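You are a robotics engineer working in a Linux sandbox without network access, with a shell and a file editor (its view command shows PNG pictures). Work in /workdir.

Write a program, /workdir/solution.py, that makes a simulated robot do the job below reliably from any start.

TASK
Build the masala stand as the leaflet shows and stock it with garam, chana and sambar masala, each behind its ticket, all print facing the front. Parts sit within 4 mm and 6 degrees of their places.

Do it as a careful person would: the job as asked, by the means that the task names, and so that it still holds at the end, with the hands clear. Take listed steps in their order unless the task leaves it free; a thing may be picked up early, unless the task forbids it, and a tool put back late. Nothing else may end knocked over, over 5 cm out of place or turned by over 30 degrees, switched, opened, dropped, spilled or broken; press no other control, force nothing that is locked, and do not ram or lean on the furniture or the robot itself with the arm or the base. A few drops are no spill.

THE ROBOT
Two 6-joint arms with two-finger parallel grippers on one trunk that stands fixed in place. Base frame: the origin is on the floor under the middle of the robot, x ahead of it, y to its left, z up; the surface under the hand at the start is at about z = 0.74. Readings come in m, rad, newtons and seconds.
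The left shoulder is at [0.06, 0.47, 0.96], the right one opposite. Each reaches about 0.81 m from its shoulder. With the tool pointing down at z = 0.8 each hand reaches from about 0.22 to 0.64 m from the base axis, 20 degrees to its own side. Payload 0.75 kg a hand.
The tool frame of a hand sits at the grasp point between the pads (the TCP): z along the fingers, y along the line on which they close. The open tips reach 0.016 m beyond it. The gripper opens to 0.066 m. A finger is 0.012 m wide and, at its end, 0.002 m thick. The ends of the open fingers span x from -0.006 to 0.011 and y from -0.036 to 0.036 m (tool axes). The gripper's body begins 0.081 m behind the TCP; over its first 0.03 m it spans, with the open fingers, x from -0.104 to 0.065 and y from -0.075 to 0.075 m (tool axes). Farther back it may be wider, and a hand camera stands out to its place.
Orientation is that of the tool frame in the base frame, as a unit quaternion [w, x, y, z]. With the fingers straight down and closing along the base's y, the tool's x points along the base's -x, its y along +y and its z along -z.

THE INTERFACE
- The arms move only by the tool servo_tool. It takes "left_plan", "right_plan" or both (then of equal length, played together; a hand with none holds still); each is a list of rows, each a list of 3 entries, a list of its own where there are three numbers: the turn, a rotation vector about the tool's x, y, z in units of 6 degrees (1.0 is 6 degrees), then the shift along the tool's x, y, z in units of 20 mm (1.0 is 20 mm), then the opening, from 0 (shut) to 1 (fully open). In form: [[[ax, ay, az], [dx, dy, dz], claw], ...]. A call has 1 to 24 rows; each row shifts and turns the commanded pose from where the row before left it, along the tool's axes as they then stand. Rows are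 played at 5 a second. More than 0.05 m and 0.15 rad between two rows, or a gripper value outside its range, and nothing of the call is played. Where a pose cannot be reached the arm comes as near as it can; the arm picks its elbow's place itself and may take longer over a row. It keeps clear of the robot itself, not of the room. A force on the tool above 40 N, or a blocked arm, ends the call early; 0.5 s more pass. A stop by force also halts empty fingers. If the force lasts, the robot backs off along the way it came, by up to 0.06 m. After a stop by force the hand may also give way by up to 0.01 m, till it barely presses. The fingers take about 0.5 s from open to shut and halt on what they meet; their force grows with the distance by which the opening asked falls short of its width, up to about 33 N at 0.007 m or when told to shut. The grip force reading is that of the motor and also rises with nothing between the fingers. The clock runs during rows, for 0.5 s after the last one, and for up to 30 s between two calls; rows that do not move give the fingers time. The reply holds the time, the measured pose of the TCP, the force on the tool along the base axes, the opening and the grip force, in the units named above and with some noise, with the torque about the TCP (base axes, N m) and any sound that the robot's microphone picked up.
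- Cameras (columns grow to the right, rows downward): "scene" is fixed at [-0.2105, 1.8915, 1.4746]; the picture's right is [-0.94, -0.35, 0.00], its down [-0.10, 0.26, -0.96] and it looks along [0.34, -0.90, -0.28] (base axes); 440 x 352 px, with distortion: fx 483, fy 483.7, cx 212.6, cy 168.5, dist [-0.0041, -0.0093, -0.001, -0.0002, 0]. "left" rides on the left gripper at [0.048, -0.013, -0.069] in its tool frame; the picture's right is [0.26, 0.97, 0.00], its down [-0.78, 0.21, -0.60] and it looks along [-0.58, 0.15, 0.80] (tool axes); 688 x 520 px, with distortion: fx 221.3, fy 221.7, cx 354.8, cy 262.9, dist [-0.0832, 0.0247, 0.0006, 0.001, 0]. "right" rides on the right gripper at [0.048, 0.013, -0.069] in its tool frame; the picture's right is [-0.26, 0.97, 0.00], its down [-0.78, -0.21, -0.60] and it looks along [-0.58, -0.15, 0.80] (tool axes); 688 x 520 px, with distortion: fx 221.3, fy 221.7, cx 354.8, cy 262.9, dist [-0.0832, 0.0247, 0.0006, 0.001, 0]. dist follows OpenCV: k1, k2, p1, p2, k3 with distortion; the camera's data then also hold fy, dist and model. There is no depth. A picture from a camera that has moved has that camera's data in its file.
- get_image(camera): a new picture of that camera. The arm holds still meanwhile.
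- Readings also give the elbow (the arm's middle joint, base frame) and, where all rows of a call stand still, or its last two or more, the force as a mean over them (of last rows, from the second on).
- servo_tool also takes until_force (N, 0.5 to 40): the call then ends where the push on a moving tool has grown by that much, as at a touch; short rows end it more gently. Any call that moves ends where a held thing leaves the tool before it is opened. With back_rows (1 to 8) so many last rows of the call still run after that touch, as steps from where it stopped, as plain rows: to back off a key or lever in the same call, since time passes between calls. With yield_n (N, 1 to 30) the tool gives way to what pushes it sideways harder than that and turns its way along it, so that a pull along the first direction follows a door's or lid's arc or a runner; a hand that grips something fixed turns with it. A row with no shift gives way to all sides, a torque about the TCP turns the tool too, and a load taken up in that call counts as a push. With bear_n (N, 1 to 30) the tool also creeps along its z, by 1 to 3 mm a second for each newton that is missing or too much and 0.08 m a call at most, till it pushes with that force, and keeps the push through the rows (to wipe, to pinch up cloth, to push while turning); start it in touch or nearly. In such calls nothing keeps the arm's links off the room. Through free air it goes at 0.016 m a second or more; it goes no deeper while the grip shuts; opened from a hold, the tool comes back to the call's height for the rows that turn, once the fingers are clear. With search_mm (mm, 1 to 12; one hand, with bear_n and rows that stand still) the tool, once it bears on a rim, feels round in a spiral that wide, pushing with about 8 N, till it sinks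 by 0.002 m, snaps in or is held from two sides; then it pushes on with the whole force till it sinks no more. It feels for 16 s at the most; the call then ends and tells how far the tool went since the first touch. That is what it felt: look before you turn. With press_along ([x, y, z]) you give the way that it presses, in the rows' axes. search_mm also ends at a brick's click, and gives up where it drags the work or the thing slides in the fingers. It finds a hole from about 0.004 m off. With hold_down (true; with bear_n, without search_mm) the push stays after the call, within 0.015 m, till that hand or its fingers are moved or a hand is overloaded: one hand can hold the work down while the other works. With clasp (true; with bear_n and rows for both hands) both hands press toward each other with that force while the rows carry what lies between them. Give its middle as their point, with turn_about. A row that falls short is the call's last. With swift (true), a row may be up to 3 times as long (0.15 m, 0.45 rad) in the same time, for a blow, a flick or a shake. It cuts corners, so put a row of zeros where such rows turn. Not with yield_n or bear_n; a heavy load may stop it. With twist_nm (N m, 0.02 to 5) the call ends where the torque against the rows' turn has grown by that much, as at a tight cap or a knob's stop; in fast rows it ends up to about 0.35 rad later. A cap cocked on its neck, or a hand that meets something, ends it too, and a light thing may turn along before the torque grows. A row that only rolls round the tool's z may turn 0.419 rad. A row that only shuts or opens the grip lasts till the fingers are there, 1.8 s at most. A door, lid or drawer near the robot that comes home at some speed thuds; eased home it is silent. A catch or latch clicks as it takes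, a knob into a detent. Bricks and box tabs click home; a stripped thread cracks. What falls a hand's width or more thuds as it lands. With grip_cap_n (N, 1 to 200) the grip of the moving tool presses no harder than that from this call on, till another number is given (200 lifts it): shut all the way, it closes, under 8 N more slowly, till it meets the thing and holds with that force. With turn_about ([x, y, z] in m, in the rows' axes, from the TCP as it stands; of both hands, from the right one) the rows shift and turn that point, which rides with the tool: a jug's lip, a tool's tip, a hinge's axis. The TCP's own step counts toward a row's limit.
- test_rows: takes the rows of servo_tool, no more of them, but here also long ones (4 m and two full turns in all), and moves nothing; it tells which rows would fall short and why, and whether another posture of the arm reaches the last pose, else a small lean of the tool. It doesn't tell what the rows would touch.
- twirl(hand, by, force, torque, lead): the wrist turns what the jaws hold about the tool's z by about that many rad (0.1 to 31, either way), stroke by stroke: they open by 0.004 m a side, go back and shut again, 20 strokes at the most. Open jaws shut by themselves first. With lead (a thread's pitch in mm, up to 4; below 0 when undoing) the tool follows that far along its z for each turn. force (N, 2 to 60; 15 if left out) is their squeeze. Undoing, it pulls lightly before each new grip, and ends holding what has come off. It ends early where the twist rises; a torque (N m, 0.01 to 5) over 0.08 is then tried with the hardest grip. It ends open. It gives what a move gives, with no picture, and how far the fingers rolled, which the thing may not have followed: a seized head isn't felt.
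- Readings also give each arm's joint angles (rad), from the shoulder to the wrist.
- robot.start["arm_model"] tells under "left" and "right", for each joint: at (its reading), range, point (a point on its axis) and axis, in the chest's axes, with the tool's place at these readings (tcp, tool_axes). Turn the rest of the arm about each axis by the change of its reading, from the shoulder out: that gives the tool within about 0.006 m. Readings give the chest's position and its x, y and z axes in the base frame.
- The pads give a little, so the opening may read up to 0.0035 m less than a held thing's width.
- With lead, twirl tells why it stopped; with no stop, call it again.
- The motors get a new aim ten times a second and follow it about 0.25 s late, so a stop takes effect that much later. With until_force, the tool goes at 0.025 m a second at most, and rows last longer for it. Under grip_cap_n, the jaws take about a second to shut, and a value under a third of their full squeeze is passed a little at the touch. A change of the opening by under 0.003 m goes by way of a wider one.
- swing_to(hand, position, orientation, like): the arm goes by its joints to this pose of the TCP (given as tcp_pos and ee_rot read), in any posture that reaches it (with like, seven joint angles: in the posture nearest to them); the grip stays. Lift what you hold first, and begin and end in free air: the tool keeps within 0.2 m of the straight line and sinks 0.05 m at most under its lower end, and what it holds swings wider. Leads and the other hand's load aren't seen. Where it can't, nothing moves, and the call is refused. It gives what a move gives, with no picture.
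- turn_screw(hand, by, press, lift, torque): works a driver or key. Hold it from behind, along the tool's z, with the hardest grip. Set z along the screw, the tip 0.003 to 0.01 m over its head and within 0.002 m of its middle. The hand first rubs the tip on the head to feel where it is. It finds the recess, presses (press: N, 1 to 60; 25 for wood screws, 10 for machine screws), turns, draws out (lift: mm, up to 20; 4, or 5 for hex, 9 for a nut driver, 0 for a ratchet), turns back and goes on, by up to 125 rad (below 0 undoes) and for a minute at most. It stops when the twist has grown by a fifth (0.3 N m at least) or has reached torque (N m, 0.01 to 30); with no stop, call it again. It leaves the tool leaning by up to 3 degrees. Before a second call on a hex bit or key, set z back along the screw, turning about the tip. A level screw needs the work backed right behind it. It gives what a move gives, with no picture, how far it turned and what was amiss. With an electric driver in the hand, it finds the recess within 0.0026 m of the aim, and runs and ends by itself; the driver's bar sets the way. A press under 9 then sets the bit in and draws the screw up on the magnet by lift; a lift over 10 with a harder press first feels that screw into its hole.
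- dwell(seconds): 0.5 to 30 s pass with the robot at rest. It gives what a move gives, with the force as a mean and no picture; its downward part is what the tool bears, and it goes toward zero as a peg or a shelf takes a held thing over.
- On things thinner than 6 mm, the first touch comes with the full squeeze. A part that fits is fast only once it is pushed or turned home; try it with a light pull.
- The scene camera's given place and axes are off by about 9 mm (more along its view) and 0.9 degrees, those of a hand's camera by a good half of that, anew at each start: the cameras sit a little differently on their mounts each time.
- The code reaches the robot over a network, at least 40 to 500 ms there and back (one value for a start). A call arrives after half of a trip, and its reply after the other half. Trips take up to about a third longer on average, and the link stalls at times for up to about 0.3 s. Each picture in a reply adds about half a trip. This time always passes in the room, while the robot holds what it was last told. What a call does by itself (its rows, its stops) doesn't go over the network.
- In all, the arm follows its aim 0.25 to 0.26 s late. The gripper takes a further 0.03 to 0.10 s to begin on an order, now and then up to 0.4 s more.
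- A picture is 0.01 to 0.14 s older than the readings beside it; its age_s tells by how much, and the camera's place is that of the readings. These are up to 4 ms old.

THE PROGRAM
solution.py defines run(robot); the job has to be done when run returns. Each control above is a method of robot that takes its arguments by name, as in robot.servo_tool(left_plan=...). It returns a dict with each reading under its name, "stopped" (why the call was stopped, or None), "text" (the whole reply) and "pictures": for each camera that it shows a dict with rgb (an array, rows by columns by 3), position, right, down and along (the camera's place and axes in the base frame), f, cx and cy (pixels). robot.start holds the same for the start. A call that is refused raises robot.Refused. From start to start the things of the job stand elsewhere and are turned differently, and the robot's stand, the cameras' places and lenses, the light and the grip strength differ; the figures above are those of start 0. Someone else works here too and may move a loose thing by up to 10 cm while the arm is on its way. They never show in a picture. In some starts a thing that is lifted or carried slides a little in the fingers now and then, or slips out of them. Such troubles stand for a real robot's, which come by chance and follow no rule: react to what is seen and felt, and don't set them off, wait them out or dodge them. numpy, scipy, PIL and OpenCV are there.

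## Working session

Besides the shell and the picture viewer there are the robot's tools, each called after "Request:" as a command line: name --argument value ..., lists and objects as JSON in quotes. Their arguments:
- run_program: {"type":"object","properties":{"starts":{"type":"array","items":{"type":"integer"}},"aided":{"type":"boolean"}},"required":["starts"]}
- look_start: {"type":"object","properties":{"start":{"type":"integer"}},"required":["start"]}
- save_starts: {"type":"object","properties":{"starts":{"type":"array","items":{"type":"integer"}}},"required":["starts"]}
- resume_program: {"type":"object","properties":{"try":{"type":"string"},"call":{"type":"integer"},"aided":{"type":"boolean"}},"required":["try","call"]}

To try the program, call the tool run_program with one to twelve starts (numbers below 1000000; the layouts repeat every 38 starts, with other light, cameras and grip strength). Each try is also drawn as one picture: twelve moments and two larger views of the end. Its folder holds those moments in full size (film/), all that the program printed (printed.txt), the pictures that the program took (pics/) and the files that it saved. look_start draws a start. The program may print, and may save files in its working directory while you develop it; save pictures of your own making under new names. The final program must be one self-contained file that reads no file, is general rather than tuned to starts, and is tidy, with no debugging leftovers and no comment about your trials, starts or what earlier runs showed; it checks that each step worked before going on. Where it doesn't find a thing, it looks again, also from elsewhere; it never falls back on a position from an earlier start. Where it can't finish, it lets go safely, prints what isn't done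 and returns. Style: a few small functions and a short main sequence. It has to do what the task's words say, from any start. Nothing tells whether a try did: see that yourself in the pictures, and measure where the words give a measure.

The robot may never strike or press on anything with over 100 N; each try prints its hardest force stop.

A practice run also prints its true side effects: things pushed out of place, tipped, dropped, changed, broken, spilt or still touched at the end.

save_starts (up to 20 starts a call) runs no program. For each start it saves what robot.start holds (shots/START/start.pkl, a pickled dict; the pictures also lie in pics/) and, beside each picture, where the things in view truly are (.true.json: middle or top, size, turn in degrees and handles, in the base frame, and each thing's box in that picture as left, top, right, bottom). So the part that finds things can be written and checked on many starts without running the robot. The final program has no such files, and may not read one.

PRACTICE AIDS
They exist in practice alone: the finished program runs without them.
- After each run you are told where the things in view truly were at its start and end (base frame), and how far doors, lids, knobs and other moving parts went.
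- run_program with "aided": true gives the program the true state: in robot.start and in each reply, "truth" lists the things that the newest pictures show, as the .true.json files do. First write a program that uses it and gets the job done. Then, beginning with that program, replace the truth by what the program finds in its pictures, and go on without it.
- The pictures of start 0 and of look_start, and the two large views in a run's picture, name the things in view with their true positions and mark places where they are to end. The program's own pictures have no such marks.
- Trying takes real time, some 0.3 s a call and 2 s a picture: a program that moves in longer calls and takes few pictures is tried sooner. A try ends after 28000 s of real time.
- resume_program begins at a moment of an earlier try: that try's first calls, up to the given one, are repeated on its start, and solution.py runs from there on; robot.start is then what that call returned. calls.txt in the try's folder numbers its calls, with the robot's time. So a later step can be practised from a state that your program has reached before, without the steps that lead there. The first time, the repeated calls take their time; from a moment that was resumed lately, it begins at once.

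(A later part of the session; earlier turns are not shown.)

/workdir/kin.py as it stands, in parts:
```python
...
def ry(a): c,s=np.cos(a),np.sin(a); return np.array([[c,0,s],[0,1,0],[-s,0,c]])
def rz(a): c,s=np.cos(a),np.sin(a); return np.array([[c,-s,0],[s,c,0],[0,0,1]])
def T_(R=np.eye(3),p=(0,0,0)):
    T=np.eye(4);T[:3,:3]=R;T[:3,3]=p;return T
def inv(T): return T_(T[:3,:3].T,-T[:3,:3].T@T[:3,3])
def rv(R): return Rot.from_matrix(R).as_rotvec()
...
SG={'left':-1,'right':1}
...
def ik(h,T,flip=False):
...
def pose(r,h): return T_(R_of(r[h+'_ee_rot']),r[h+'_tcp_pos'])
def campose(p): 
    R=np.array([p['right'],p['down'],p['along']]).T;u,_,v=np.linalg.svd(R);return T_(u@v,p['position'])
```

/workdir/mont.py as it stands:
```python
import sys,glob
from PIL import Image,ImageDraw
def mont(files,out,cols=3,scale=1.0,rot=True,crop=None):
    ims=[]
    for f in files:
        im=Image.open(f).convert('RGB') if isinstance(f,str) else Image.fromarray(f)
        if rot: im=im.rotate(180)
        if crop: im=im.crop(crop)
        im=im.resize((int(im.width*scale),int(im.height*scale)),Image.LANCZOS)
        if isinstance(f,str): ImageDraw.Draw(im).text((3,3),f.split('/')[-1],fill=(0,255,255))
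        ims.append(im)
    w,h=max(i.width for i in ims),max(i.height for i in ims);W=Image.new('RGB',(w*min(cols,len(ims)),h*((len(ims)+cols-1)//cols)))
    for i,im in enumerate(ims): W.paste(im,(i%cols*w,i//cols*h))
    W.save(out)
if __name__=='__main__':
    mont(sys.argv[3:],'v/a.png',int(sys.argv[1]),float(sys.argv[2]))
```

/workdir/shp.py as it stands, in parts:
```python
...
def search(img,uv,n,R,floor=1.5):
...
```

View /workdir/v/b.png

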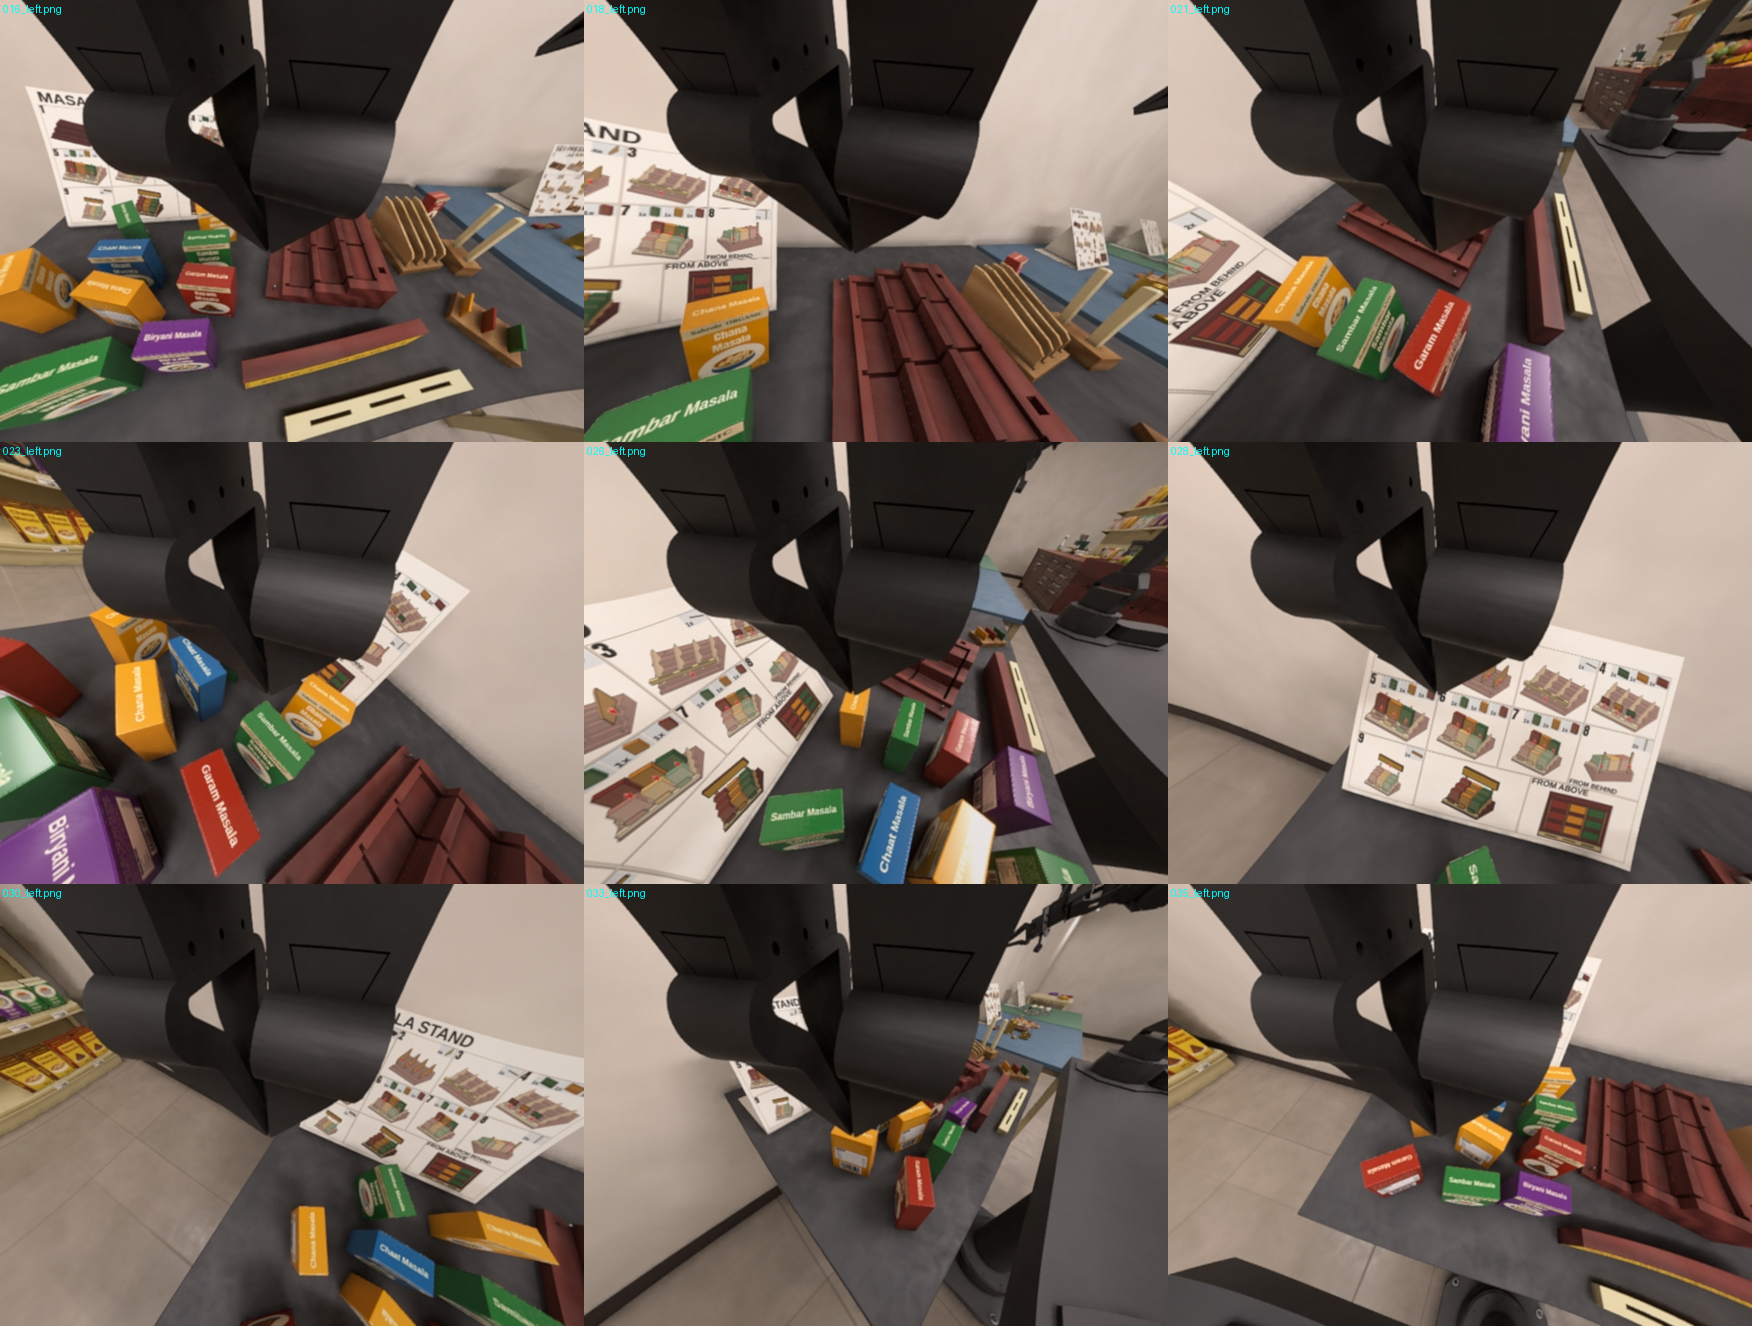

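View /workdir/v/a.png

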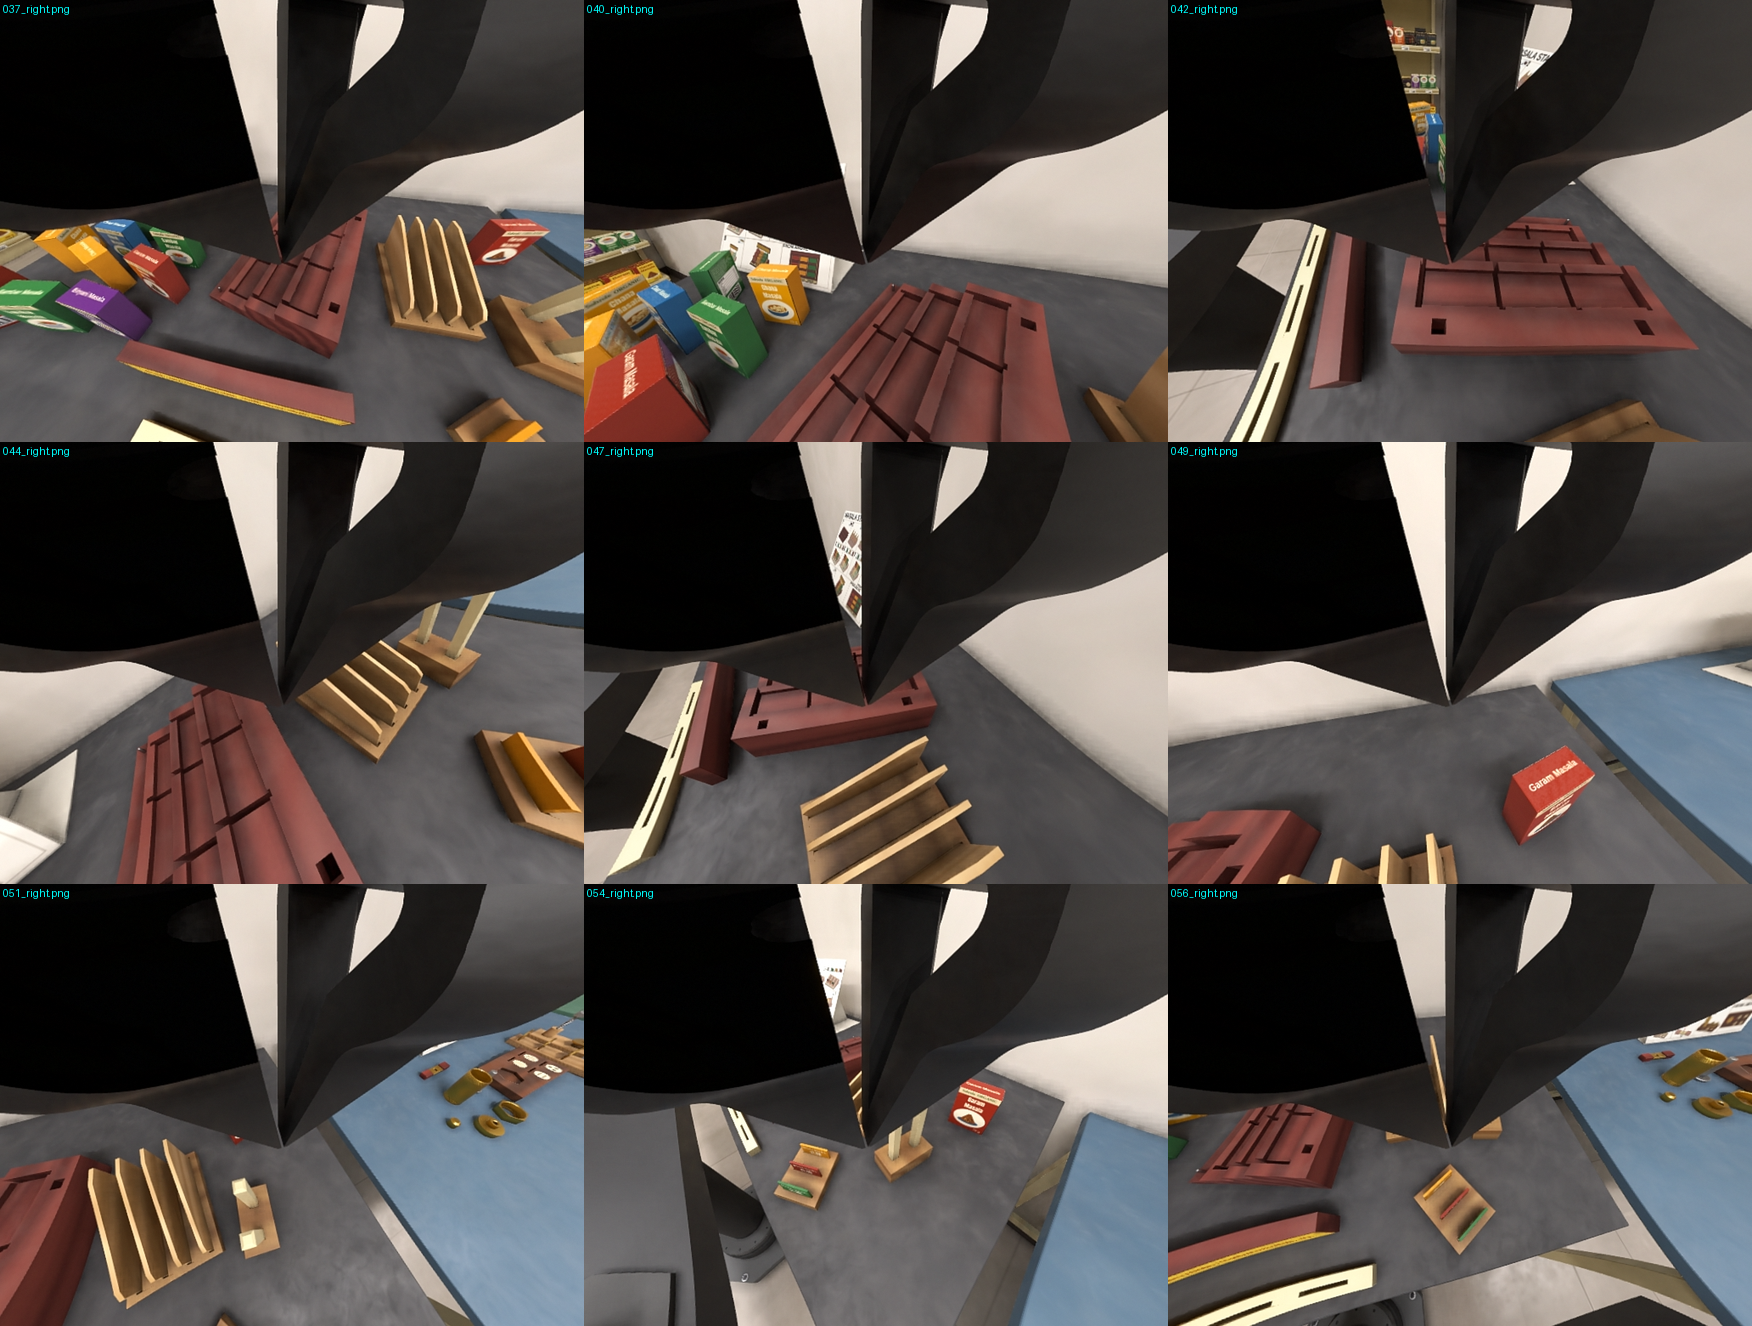

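```bash
cd /workdir; cat > lay.py <<'E'
import pickle,glob,re
import numpy as np
def layouts():
    L={}
    for f in sorted(glob.glob('/workdir/runs/*_start*/log.pkl')):
        run,s=map(int,re.search(r'(\d+)_start(\d+)',f).groups())
        if run not in SURVEY: continue
        seen={}
        for e in pickle.load(open(f,'rb')):
            for t in (e['r'].get('truth') or []):
                seen.setdefault((t['name'],tuple(np.round(t['centre'],2))),t)
        L[s]=list(seen.values())
    return L
SURVEY=(9,10,11,12)
if __name__=='__main__':
    L=layouts()
    for s in L: print(s,len(L[s]))
    for t in L[3]: print(t)
E
python3 lay.py
```

```text
0 19
1 16
11 16
20 17
3 19
7 16
{'name': 'stepped stand base', 'centre': [0.589, -0.082, 0.78], 'size': [0.32, 0.244, 0.08], 'yaw': 167.0, 'tilt': 0, 'foot_top_z': [0.74, 0.82]}
{'name': 'lane divider', 'centre': [0.573, -0.286, 0.802], 'size': [0.006, 0.17, 0.112], 'yaw': -89.0, 'tilt': 0, 'foot_top_z': [0.746, 0.858]}
{'name': 'lane divider', 'centre': [0.574, -0.322, 0.802], 'size': [0.006, 0.17, 0.112], 'yaw': -89.0, 'tilt': 0, 'foot_top_z': [0.746, 0.858]}
{'name': 'lane divider', 'centre': [0.574, -0.358, 0.802], 'size': [0.006, 0.17, 0.112], 'yaw': -89.0, 'tilt': 0, 'foot_top_z': [0.746, 0.858]}
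{'name': 'lane divider', 'centre': [0.575, -0.394, 0.802], 'size': [0.006, 0.17, 0.112], 'yaw': -89.0, 'tilt': 0, 'foot_top_z': [0.746, 0.858]}
{'name': 'header post', 'centre': [0.476, -0.475, 0.838], 'size': [0.014, 0.014, 0.185], 'yaw': -101.0, 'tilt': 0, 'foot_top_z': [0.746, 0.931]}
{'name': 'header post', 'centre': [0.525, -0.485, 0.838], 'size': [0.014, 0.014, 0.185], 'yaw': -101.0, 'tilt': 0, 'foot_top_z': [0.746, 0.931]}
{'name': 'header sign', 'centre': [0.341, -0.033, 0.775], 'size': [0.306, 0.024, 0.07], 'yaw': -88.0, 'tilt': 0, 'foot_top_z': [0.74, 0.81]}
{'name': 'ticket rail', 'centre': [0.271, -0.09, 0.75], 'size': [0.312, 0.024, 0.02], 'yaw': -90.0, 'tilt': 0, 'foot_top_z': [0.74, 0.76]}
{'name': 'price ticket', 'centre': [0.339, -0.379, 0.767], 'size': [0.06, 0.004, 0.042], 'yaw': -58.0, 'tilt': 0, 'foot_top_z': [0.746, 0.788]}
{'name': 'price ticket', 'centre': [0.373, -0.358, 0.767], 'size': [0.06, 0.004, 0.042], 'yaw': -58.0, 'tilt': 0, 'foot_top_z': [0.746, 0.788]}
{'name': 'price ticket', 'centre': [0.305, -0.4, 0.767], 'size': [0.06, 0.004, 0.042], 'yaw': -58.0, 'tilt': 0, 'foot_top_z': [0.746, 0.788]}
{'name': 'organic chana masala box', 'centre': [0.483, 0.436, 0.795], 'size': [0.08, 0.038, 0.11], 'yaw': 27.0, 'tilt': 0, 'foot_top_z': [0.74, 0.85]}
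{'name': 'organic garam masala box', 'centre': [0.348, 0.426, 0.795], 'size': [0.08, 0.038, 0.11], 'yaw': 129.0, 'tilt': 0, 'foot_top_z': [0.74, 0.85]}
{'name': 'organic sambar masala box', 'centre': [0.358, 0.306, 0.795], 'size': [0.08, 0.038, 0.11], 'yaw': -81.0, 'tilt': 0, 'foot_top_z': [0.74, 0.85]}
{'name': 'organic garam masala box', 'centre': [0.458, 0.169, 0.795], 'size': [0.08, 0.038, 0.11], 'yaw': -100.0, 'tilt': 0, 'foot_top_z': [0.74, 0.85]}
{'name': 'organic chana masala box', 'centre': [0.447, 0.301, 0.795], 'size': [0.08, 0.038, 0.11], 'yaw': 73.0, 'tilt': 0, 'foot_top_z': [0.74, 0.85]}
{'name': 'organic sambar masala box', 'centre': [0.537, 0.178, 0.795], 'size': [0.08, 0.038, 0.11], 'yaw': -87.0, 'tilt': 0, 'foot_top_z': [0.74, 0.85]}
{'name': 'organic chana masala box', 'centre': [0.631, 0.171, 0.795], 'size': [0.08, 0.038, 0.11], 'yaw': -76.0, 'tilt': 0, 'foot_top_z': [0.74, 0.85]}
```

```bash
cd /workdir; python3 mont.py 6 0.42 $(for s in 0 1 3 7 11 20; do ls runs/009_start$s/pics/*left.png | sed -n 2,4p;  ls runs/009_start$s/pics/*right.png | sed -n 2,4p; done)
```

```text
(no output)
```

View /workdir/v/a.png

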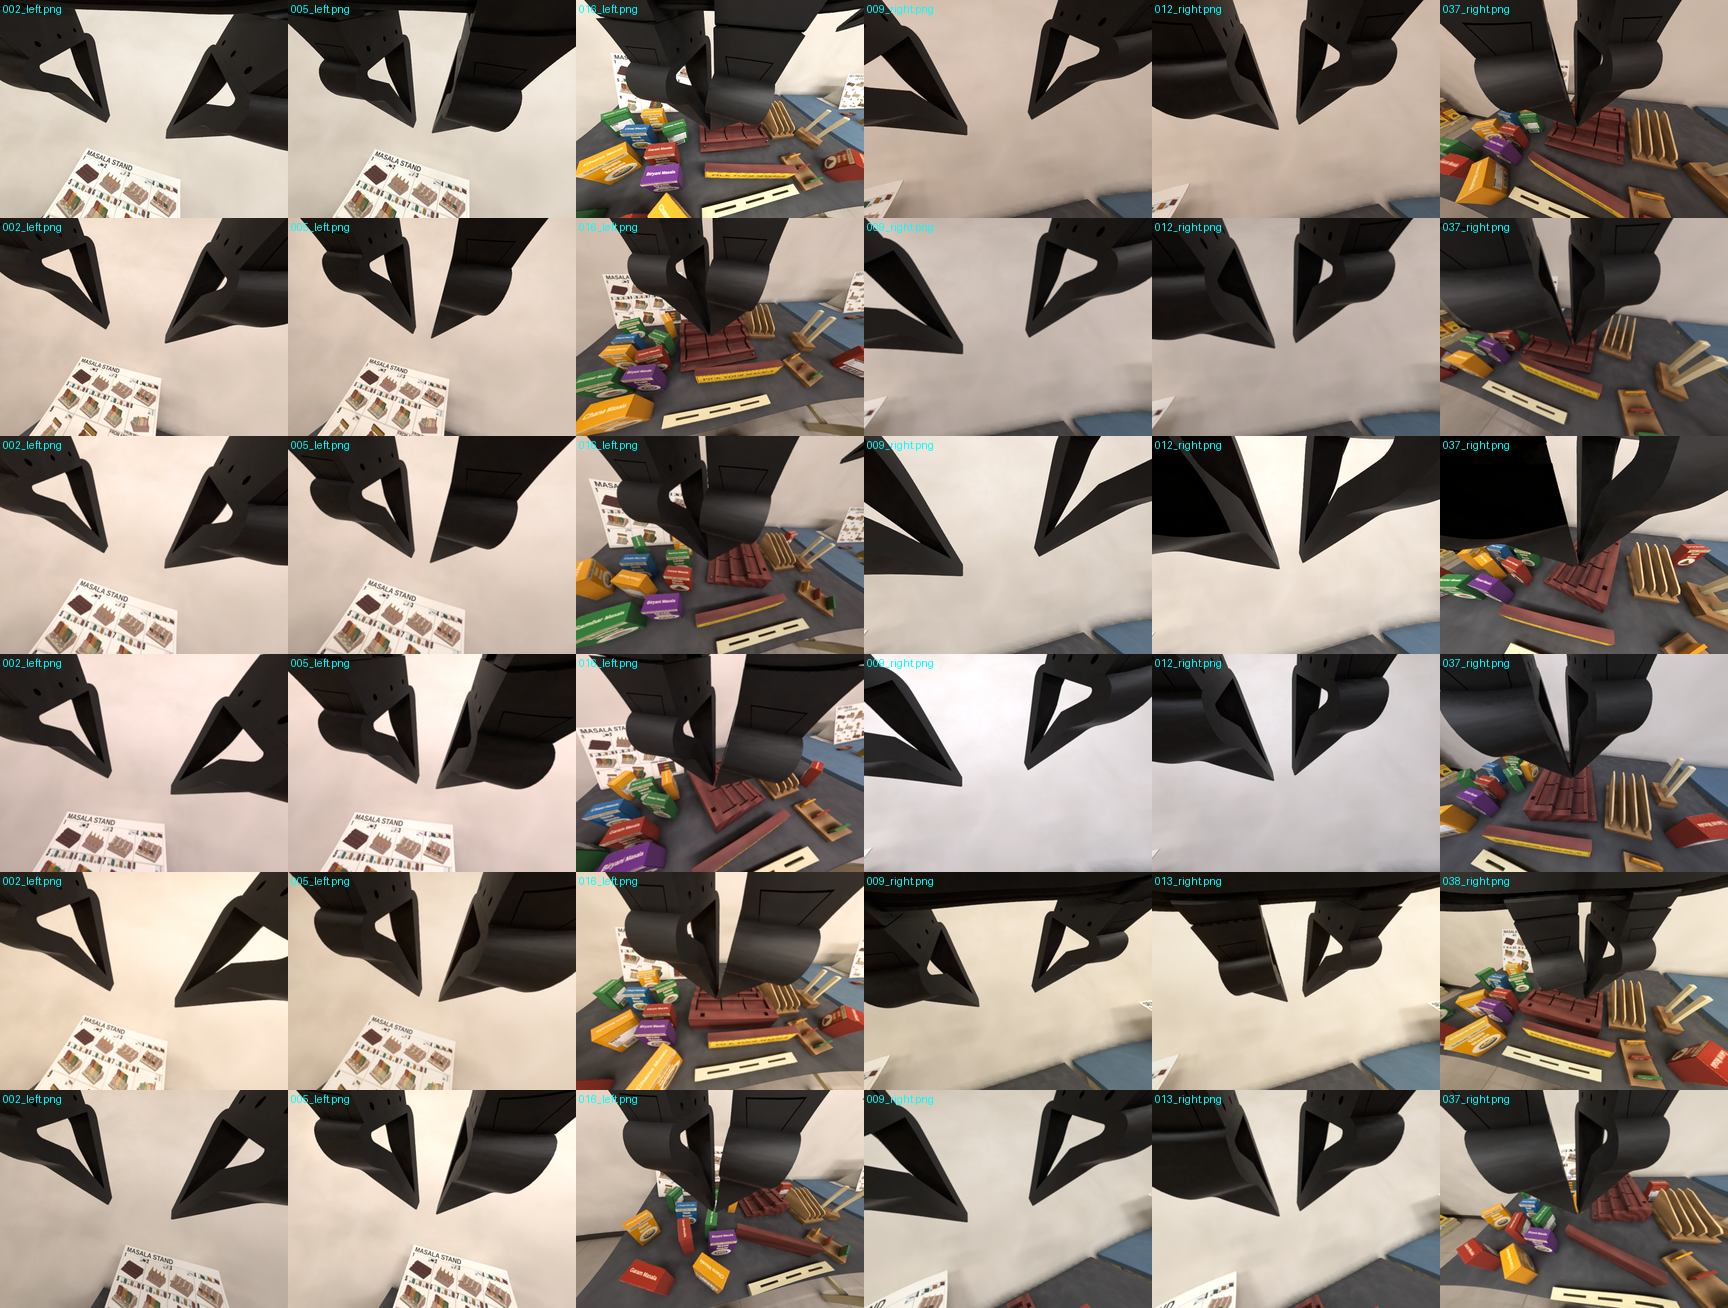

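```bash
cd /workdir
python3 - <<'E'
import pickle,numpy as np
np.set_printoptions(precision=4,suppress=True,linewidth=200)
L=pickle.load(open('/workdir/runs/009_start3/log.pkl','rb'))
print({k:v for k,v in L[0]['r'].items() if k not in('truth',)})
print({k:v for k,v in L[1]['r']['pictures']['left'].items() if k!='rgb'}, L[1]['r'].keys())
print((pickle.load(open('/workdir/fing.pkl','rb'))[0]*1e3).round(1).tolist())
from kin import *
M0=pickle.load(open('M0.pkl','rb'))
for s in (0,1,3,7,11,20):
  L=pickle.load(open(f'/workdir/runs/009_start{s}/log.pkl','rb'))
  for h in SG:
    Ms=[]
    for a,b in zip(L,L[1:]):
        if b['kind']=='pic' and b['h']==h:
            M=inv(pose(a['r'],h))@campose(b['r']['pictures'][h]);Ms.append(np.r_[M[:3,3],rv(M[:3,:3])]);p=b['r']['pictures'][h]
    print(s,h,np.median(Ms,0),np.std(Ms,0)*1e3,p['f'],p['cx'],p['cy'],p['dist'][:2],p['rgb'].shape)
E
```

```text
{'stopped': None, 'text': 'time_s: 1.8\nleft_tcp_pos: [0.5558, 0.2946, 1.1809]\nleft_ee_rot: [0.52, 0.003, 0.854, 0.006]\nleft_wrist_force: [5.2, -2.7, 3.4]\nleft_moment: [0.02, 0.11, 0.11]\nleft_grip_width: 0.066\nleft_grasp_force: 0.0\nleft_joint angles: [0.506, 0.016, 0.0, 1.51, -0.723, 0.719, 0.824]\nleft_elbow: [0.1146, 0.4372, 1.2619]\nright_tcp_pos: [0.3824, -0.2792, 0.9992]\nright_ee_rot: [-0.004, -0.001, 1.0, -0.004]\nright_wrist_force: [0.0, -0.8, 0.2]\nright_moment: [0.06, -0.02, 0.02]\nright_grip_width: 0.066\nright_grasp_force: 0.1\nright_joint angles: [0.534, 0.075, 0.0, 1.682, -0.002, 1.395, 0.532]\nright_elbow: [0.1303, -0.428, 1.2512]\nchest position: [0.0001, -0.0001, 0.9599]\nchest axes: [[1.0, 0.0, 0.0], [0.0, 1.0, 0.0], [0.0, 0.0, 1.0]]', 'time_s': 1.8, 'left_tcp_pos': [0.5558, 0.2946, 1.1809], 'left_ee_rot': [0.52, 0.003, 0.854, 0.006], 'left_wrist_force': [5.2,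 -2.7, 3.4], 'left_moment': [0.02, 0.11, 0.11], 'left_grip_width': 0.066, 'left_grasp_force': 0.0, 'left_joint angles': [0.506, 0.016, 0.0, 1.51, -0.723, 0.719, 0.824], 'left_elbow': [0.1146, 0.4372, 1.2619], 'right_tcp_pos': [0.3824, -0.2792, 0.9992], 'right_ee_rot': [-0.004, -0.001, 1.0, -0.004], 'right_wrist_force': [0.0, -0.8, 0.2], 'right_moment': [0.06, -0.02, 0.02], 'right_grip_width': 0.066, 'right_grasp_force': 0.1, 'right_joint angles': [0.534, 0.075, 0.0, 1.682, -0.002, 1.395, 0.532], 'right_elbow': [0.1303, -0.428, 1.2512], 'chest position': [0.0001, -0.0001, 0.9599], 'chest axes': [[1.0, 0.0, 0.0], [0.0, 1.0, 0.0], [0.0, 0.0, 1.0]], 'pictures': {}}
{'position': array([0.4727, 0.2827, 1.1696]), 'right': array([-0.1176,  0.9699, -0.213 ]), 'down': array([-0.1804,  0.19  ,  0.9651]), 'along': array([0.9765, 0.152 , 0.1527]), 'f': 221.3, 'cx': 354.8, 'cy': 262.9, 'fy': 221.7, 'dist': array([-0.0832,  0.0247,  0.0006,  0.001 ,  0.    ]), 'model': 'radial', 'age_s': 0.029} dict_keys(['stopped', 'text', 'taken', 'truth', 'pictures'])
[[[-7.0, 0.8, 13.0], [-27.7, 6.5, -45.2]], [[6.0, 4.0, 14.3], [15.2, 24.3, -32.0]], [[13.0, 28.6, -59.1], [11.6, 29.3, -68.6]], [[-2.4, 0.1, 18.7], [2.8, 0.2, 19.0]], [[-22.0, 7.9, -62.9], [-22.0, 7.9, -73.1]]]
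0 left [ 0.0475 -0.0123 -0.0694 -0.544  -0.4184  1.2641] [0.3706 0.2417 0.527  2.0549 1.0565 2.2454] 221.3 354.8 262.9 [-0.0832  0.0247] (520, 688, 3)
0 right [ 0.0471  0.0131 -0.069  -0.4484 -0.5828  1.7588] [0.2686 0.6404 0.3813 1.5926 1.1338 0.9231] 221.3 354.8 262.9 [-0.0832  0.0247] (520, 688, 3)
1 left [ 0.0476 -0.0127 -0.0694 -0.5438 -0.4191  1.2632] [0.2801 0.2407 0.197  1.4389 1.1638 1.1247] 221.3 354.8 262.9 [-0.0832  0.0247] (520, 688, 3)
1 right [ 0.0474  0.0118 -0.0691 -0.449  -0.5818  1.7573] [0.6004 0.3174 0.4001 1.5358 1.1202 0.7616] 221.3 354.8 262.9 [-0.0832  0.0247] (520, 688, 3)
3 left [ 0.0477 -0.0128 -0.0693 -0.5438 -0.417   1.2643] [0.3766 0.305  0.3111 2.6671 2.7961 2.3314] 221.3 354.8 262.9 [-0.0832  0.0247] (520, 688, 3)
3 right [ 0.0472  0.0124 -0.0689 -0.4494 -0.5811  1.7602] [0.5577 0.5808 0.6254 3.1847 2.2171 2.2234] 221.3 354.8 262.9 [-0.0832  0.0247] (520, 688, 3)
7 left [ 0.0485 -0.013  -0.0688 -0.5455 -0.4173  1.2644] [0.2513 0.3719 0.2062 1.6295 1.1585 1.2445] 221.3 354.8 262.9 [-0.0832  0.0247] (520, 688, 3)
7 right [ 0.0471  0.0123 -0.0688 -0.4493 -0.5809  1.7583] [0.5842 0.4522 0.3943 1.2713 1.3605 1.4677] 221.3 354.8 262.9 [-0.0832  0.0247] (520, 688, 3)
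11 left [ 0.048  -0.0126 -0.0697 -0.5439 -0.4174  1.2643] [0.4716 0.3206 0.2492 2.5645 3.3512 1.8414] 221.3 354.8 262.9 [-0.0832  0.0247] (520, 688, 3)
11 right [ 0.0476  0.0136 -0.0691 -0.45   -0.5817  1.7595] [0.487  0.482  0.3325 2.5914 1.4537 2.2451] 221.3 354.8 262.9 [-0.0832  0.0247] (520, 688, 3)
20 left [ 0.0476 -0.0125 -0.0695 -0.5439 -0.419   1.2642] [0.4552 0.3649 0.2312 1.8046 1.9256 1.5461] 221.3 354.8 262.9 [-0.0832  0.0247] (520, 688, 3)
20 right [ 0.0474  0.013  -0.069  -0.4488 -0.5827  1.7597] [0.4208 0.5765 0.4433 2.5187 1.9896 1.1726] 221.3 354.8 262.9 [-0.0832  0.0247] (520, 688, 3)
```

```bash
cd /workdir; cat > an9.py <<'E'
import pickle,numpy as np
from kin import *
np.set_printoptions(precision=1,suppress=True,linewidth=200)
M0=pickle.load(open('M0.pkl','rb'))
for h in SG:
    M=T_(rz(15*D*SG[h]))@T_(np.array([[0,-.8,-.6],[1,0,0],[0,-.6,.8]]),[.05,0,-.069]);print(np.round(rv(M[:3,:3]),4).tolist(),M[:3,3]*1e3)
def grav(h,q):
    s=SG[h];R=rz(s*q[0]);a=R[:,1];R=R@ry(q[1]);p1=R@[.06,0,.3];R=R@ry(q[2]);p2=p1+R@[0,0,.3];a3=s*R[:,2];R=R@rz(s*q[3]);a4=R[:,1];R=R@ry(q[4]);z=R[:,2]
    g=np.array([0,0,-9.8]);m=[(p1*.6,.8),((p1+p2)/2,.7),(p2+.08*z,.9)]
    t=lambda p,ax,ms:sum(np.cross(c-p,g*k)@ax for c,k in ms)
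    return np.array([0,t(0*p1,a,m),t(p1,a,m[1:]),t(p2,a3,m[2:]),t(p2,a4,m[2:]),0])
for s in (0,1,3,7,11,20):
  L=pickle.load(open(f'/workdir/runs/009_start{s}/log.pkl','rb'))
  for h in SG:
    rows=[];qp=None
    for a,b in zip(L,L[1:]):
        if a['kind']=='swing' and a['h']==h:
            qc=ik(h,a['cmd'][h]);q=ik(h,pose(a['r'],h));q2=ik(h,campose(b['r']['pictures'][h])@inv(M0[h]))
            if qp is not None: rows.append((q-qc,q2-q,qc-qp,grav(h,qc)))
            qp=qc
    r=np.array(rows)
    out=[]
    for j in range(6):
        m=np.abs(r[:,2,j])>.04;A=np.c_[np.ones(m.sum()),-np.sign(r[m,2,j]),r[m,3,j]][:,[[0,1],[2,1]][j in(1,2,3,4)]]
        x=np.linalg.lstsq(A,r[m,0,j],rcond=None)[0];out.append('%5.1f %5.1f (%3.1f)'%(x[0]*1e3,x[1]*1e3,np.std(A@x-r[m,0,j])*1e3))
    print(s,h[0],' | '.join(out),' creep',np.abs(r[:,1]).mean(0)*1e3)
print(np.c_[r[:,0]*1e3,np.sign(r[:,2]),r[:,3,1:5]])
E
python3 an9.py
```

```text
[-0.5477, -0.4203, 1.2608] [ 48.3 -12.9 -69. ]
[-0.4504, -0.587, 1.7611] [ 48.3  12.9 -69. ]
0 l   0.2   3.0 (1.1) |   3.3  17.0 (3.7) |   1.0   1.9 (11.5) |  15.6   3.0 (2.1) |   3.4   3.2 (6.4) |  -0.8   5.2 (2.9)  creep [1.  1.5 3.3 1.  1.5 2.5]
0 r  -0.8   3.6 (1.5) |   3.1  22.3 (3.4) |   2.2   9.9 (5.0) | -10.6   4.5 (1.3) |   6.0   7.3 (3.8) |   0.2   5.0 (3.4)  creep [1.  3.6 5.7 0.9 2.7 1.6]
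1 l   0.5   2.4 (0.9) |   3.2  19.4 (1.7) |   2.0   8.0 (2.3) |   4.7   4.0 (1.9) |   4.4   4.6 (2.6) |   1.0   5.3 (1.9)  creep [0.5 0.9 1.3 1.2 1.4 1.2]
1 r   0.0   2.6 (0.7) |   3.4  21.2 (4.9) |   1.6   8.9 (6.5) |   2.5   3.4 (1.8) |  18.0   4.4 (5.8) |   2.6   4.4 (2.0)  creep [2.1 1.6 2.9 1.  2.4 4. ]
3 l  -1.3   4.6 (1.2) |   3.3  18.7 (1.9) |   1.6   6.3 (5.0) |   4.7   4.7 (1.8) |   3.3   6.9 (6.3) |  -0.3   4.6 (2.2)  creep [0.5 1.4 1.7 1.1 2.7 1.7]
3 r   0.2   2.2 (1.1) |   3.2  19.5 (2.3) |   2.0   9.0 (3.1) |  -2.2   3.1 (2.0) |   0.5   5.0 (3.6) |   0.0   6.7 (2.4)  creep [1.2 3.5 6.  2.5 3.9 3.2]
7 l  -0.3   3.6 (1.2) |   3.4  20.8 (1.3) |   1.6   7.8 (3.9) |   0.4   2.7 (1.7) |   5.6   3.6 (4.0) |   0.0   4.8 (3.0)  creep [1.6 1.6 3.6 1.5 2.1 3.1]
7 r   0.3   1.8 (1.1) |   3.5  19.5 (3.7) |   0.1   4.2 (13.4) |  -2.8   3.2 (2.4) |  12.5   5.6 (6.4) |  -0.8   6.0 (2.9)  creep [2.1 2.3 2.9 2.  2.  3.7]
11 l  -0.2   2.3 (0.8) |   3.5  19.4 (1.9) |   1.1   4.5 (4.0) |   9.1   3.5 (2.4) |  13.9   5.7 (4.5) |  -2.5   5.8 (2.6)  creep [0.4 1.4 2.4 1.7 2.3 1.5]
11 r  -0.7   2.7 (1.0) |   3.3  21.5 (2.6) |   1.8   7.5 (5.2) |  10.1   2.7 (1.4) |   0.7   3.7 (3.4) |  -1.7   6.3 (1.5)  creep [1.1 2.2 3.9 1.7 3.9 2.4]
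20 l  -0.8   2.6 (1.2) |   3.7  20.2 (3.1) |   0.4   5.8 (4.9) |  11.5   1.9 (3.2) |  26.3   4.6 (3.9) |  -1.3   4.6 (2.9)  creep [1.2 0.8 1.7 1.7 1.7 2.8]
20 r  -0.3   3.7 (1.5) |   3.4  19.2 (1.8) |   1.4   6.1 (4.9) |  -5.8   4.6 (1.7) |   5.1   4.7 (4.6) |   2.0   7.3 (2.1)  creep [1.  3.5 5.7 1.4 3.2 2.2]
[[-1.9  2.3 16.5 -5.3 -5.1  5.5  1.   1.  -1.   1.   1.  -1.   6.5  3.8  0.1  0.2]
 [ 4.6  5.  16.3 -7.5 10.  10.  -1.   1.  -1.   1.  -1.  -1.   7.9  4.1  0.   0.4]
 [ 3.7 43.1  0.1 -5.3 -9.1 11.1 -1.  -1.   1.   1.   1.  -1.   7.1  3.8 -0.   0.1]
 [ 3.5 42.4  0.3  2.7  4.2 -5.9 -1.  -1.   1.  -1.  -1.   1.   7.   3.9  0.1  0.2]
 [ 3.2 13.3  0.2 -3.1  5.8 10.5 -1.   1.  -1.   1.   1.  -1.   8.6  3.5 -0.1  0.1]
 [ 1.8 50.2  1.8  4.4  3.9 -7.5 -1.  -1.   1.  -1.  -1.   1.   8.5  3.9  0.   0.3]
 [ 1.9 41.5 -2.4 -1.5 -9.2 -1.6 -1.  -1.   1.   1.   1.   1.   6.7  3.6  0.   0. ]
 [ 5.9 31.  -5.1 -6.4  4.8  9.3 -1.  -1.   1.   1.  -1.  -1.   3.8  3.7 -0.1  0. ]
 [-6.  31.1  1.1  4.1  0.6 -6.2  1.  -1.  -1.  -1.   1.   1.   3.7  3.7  0.   0. ]]
```

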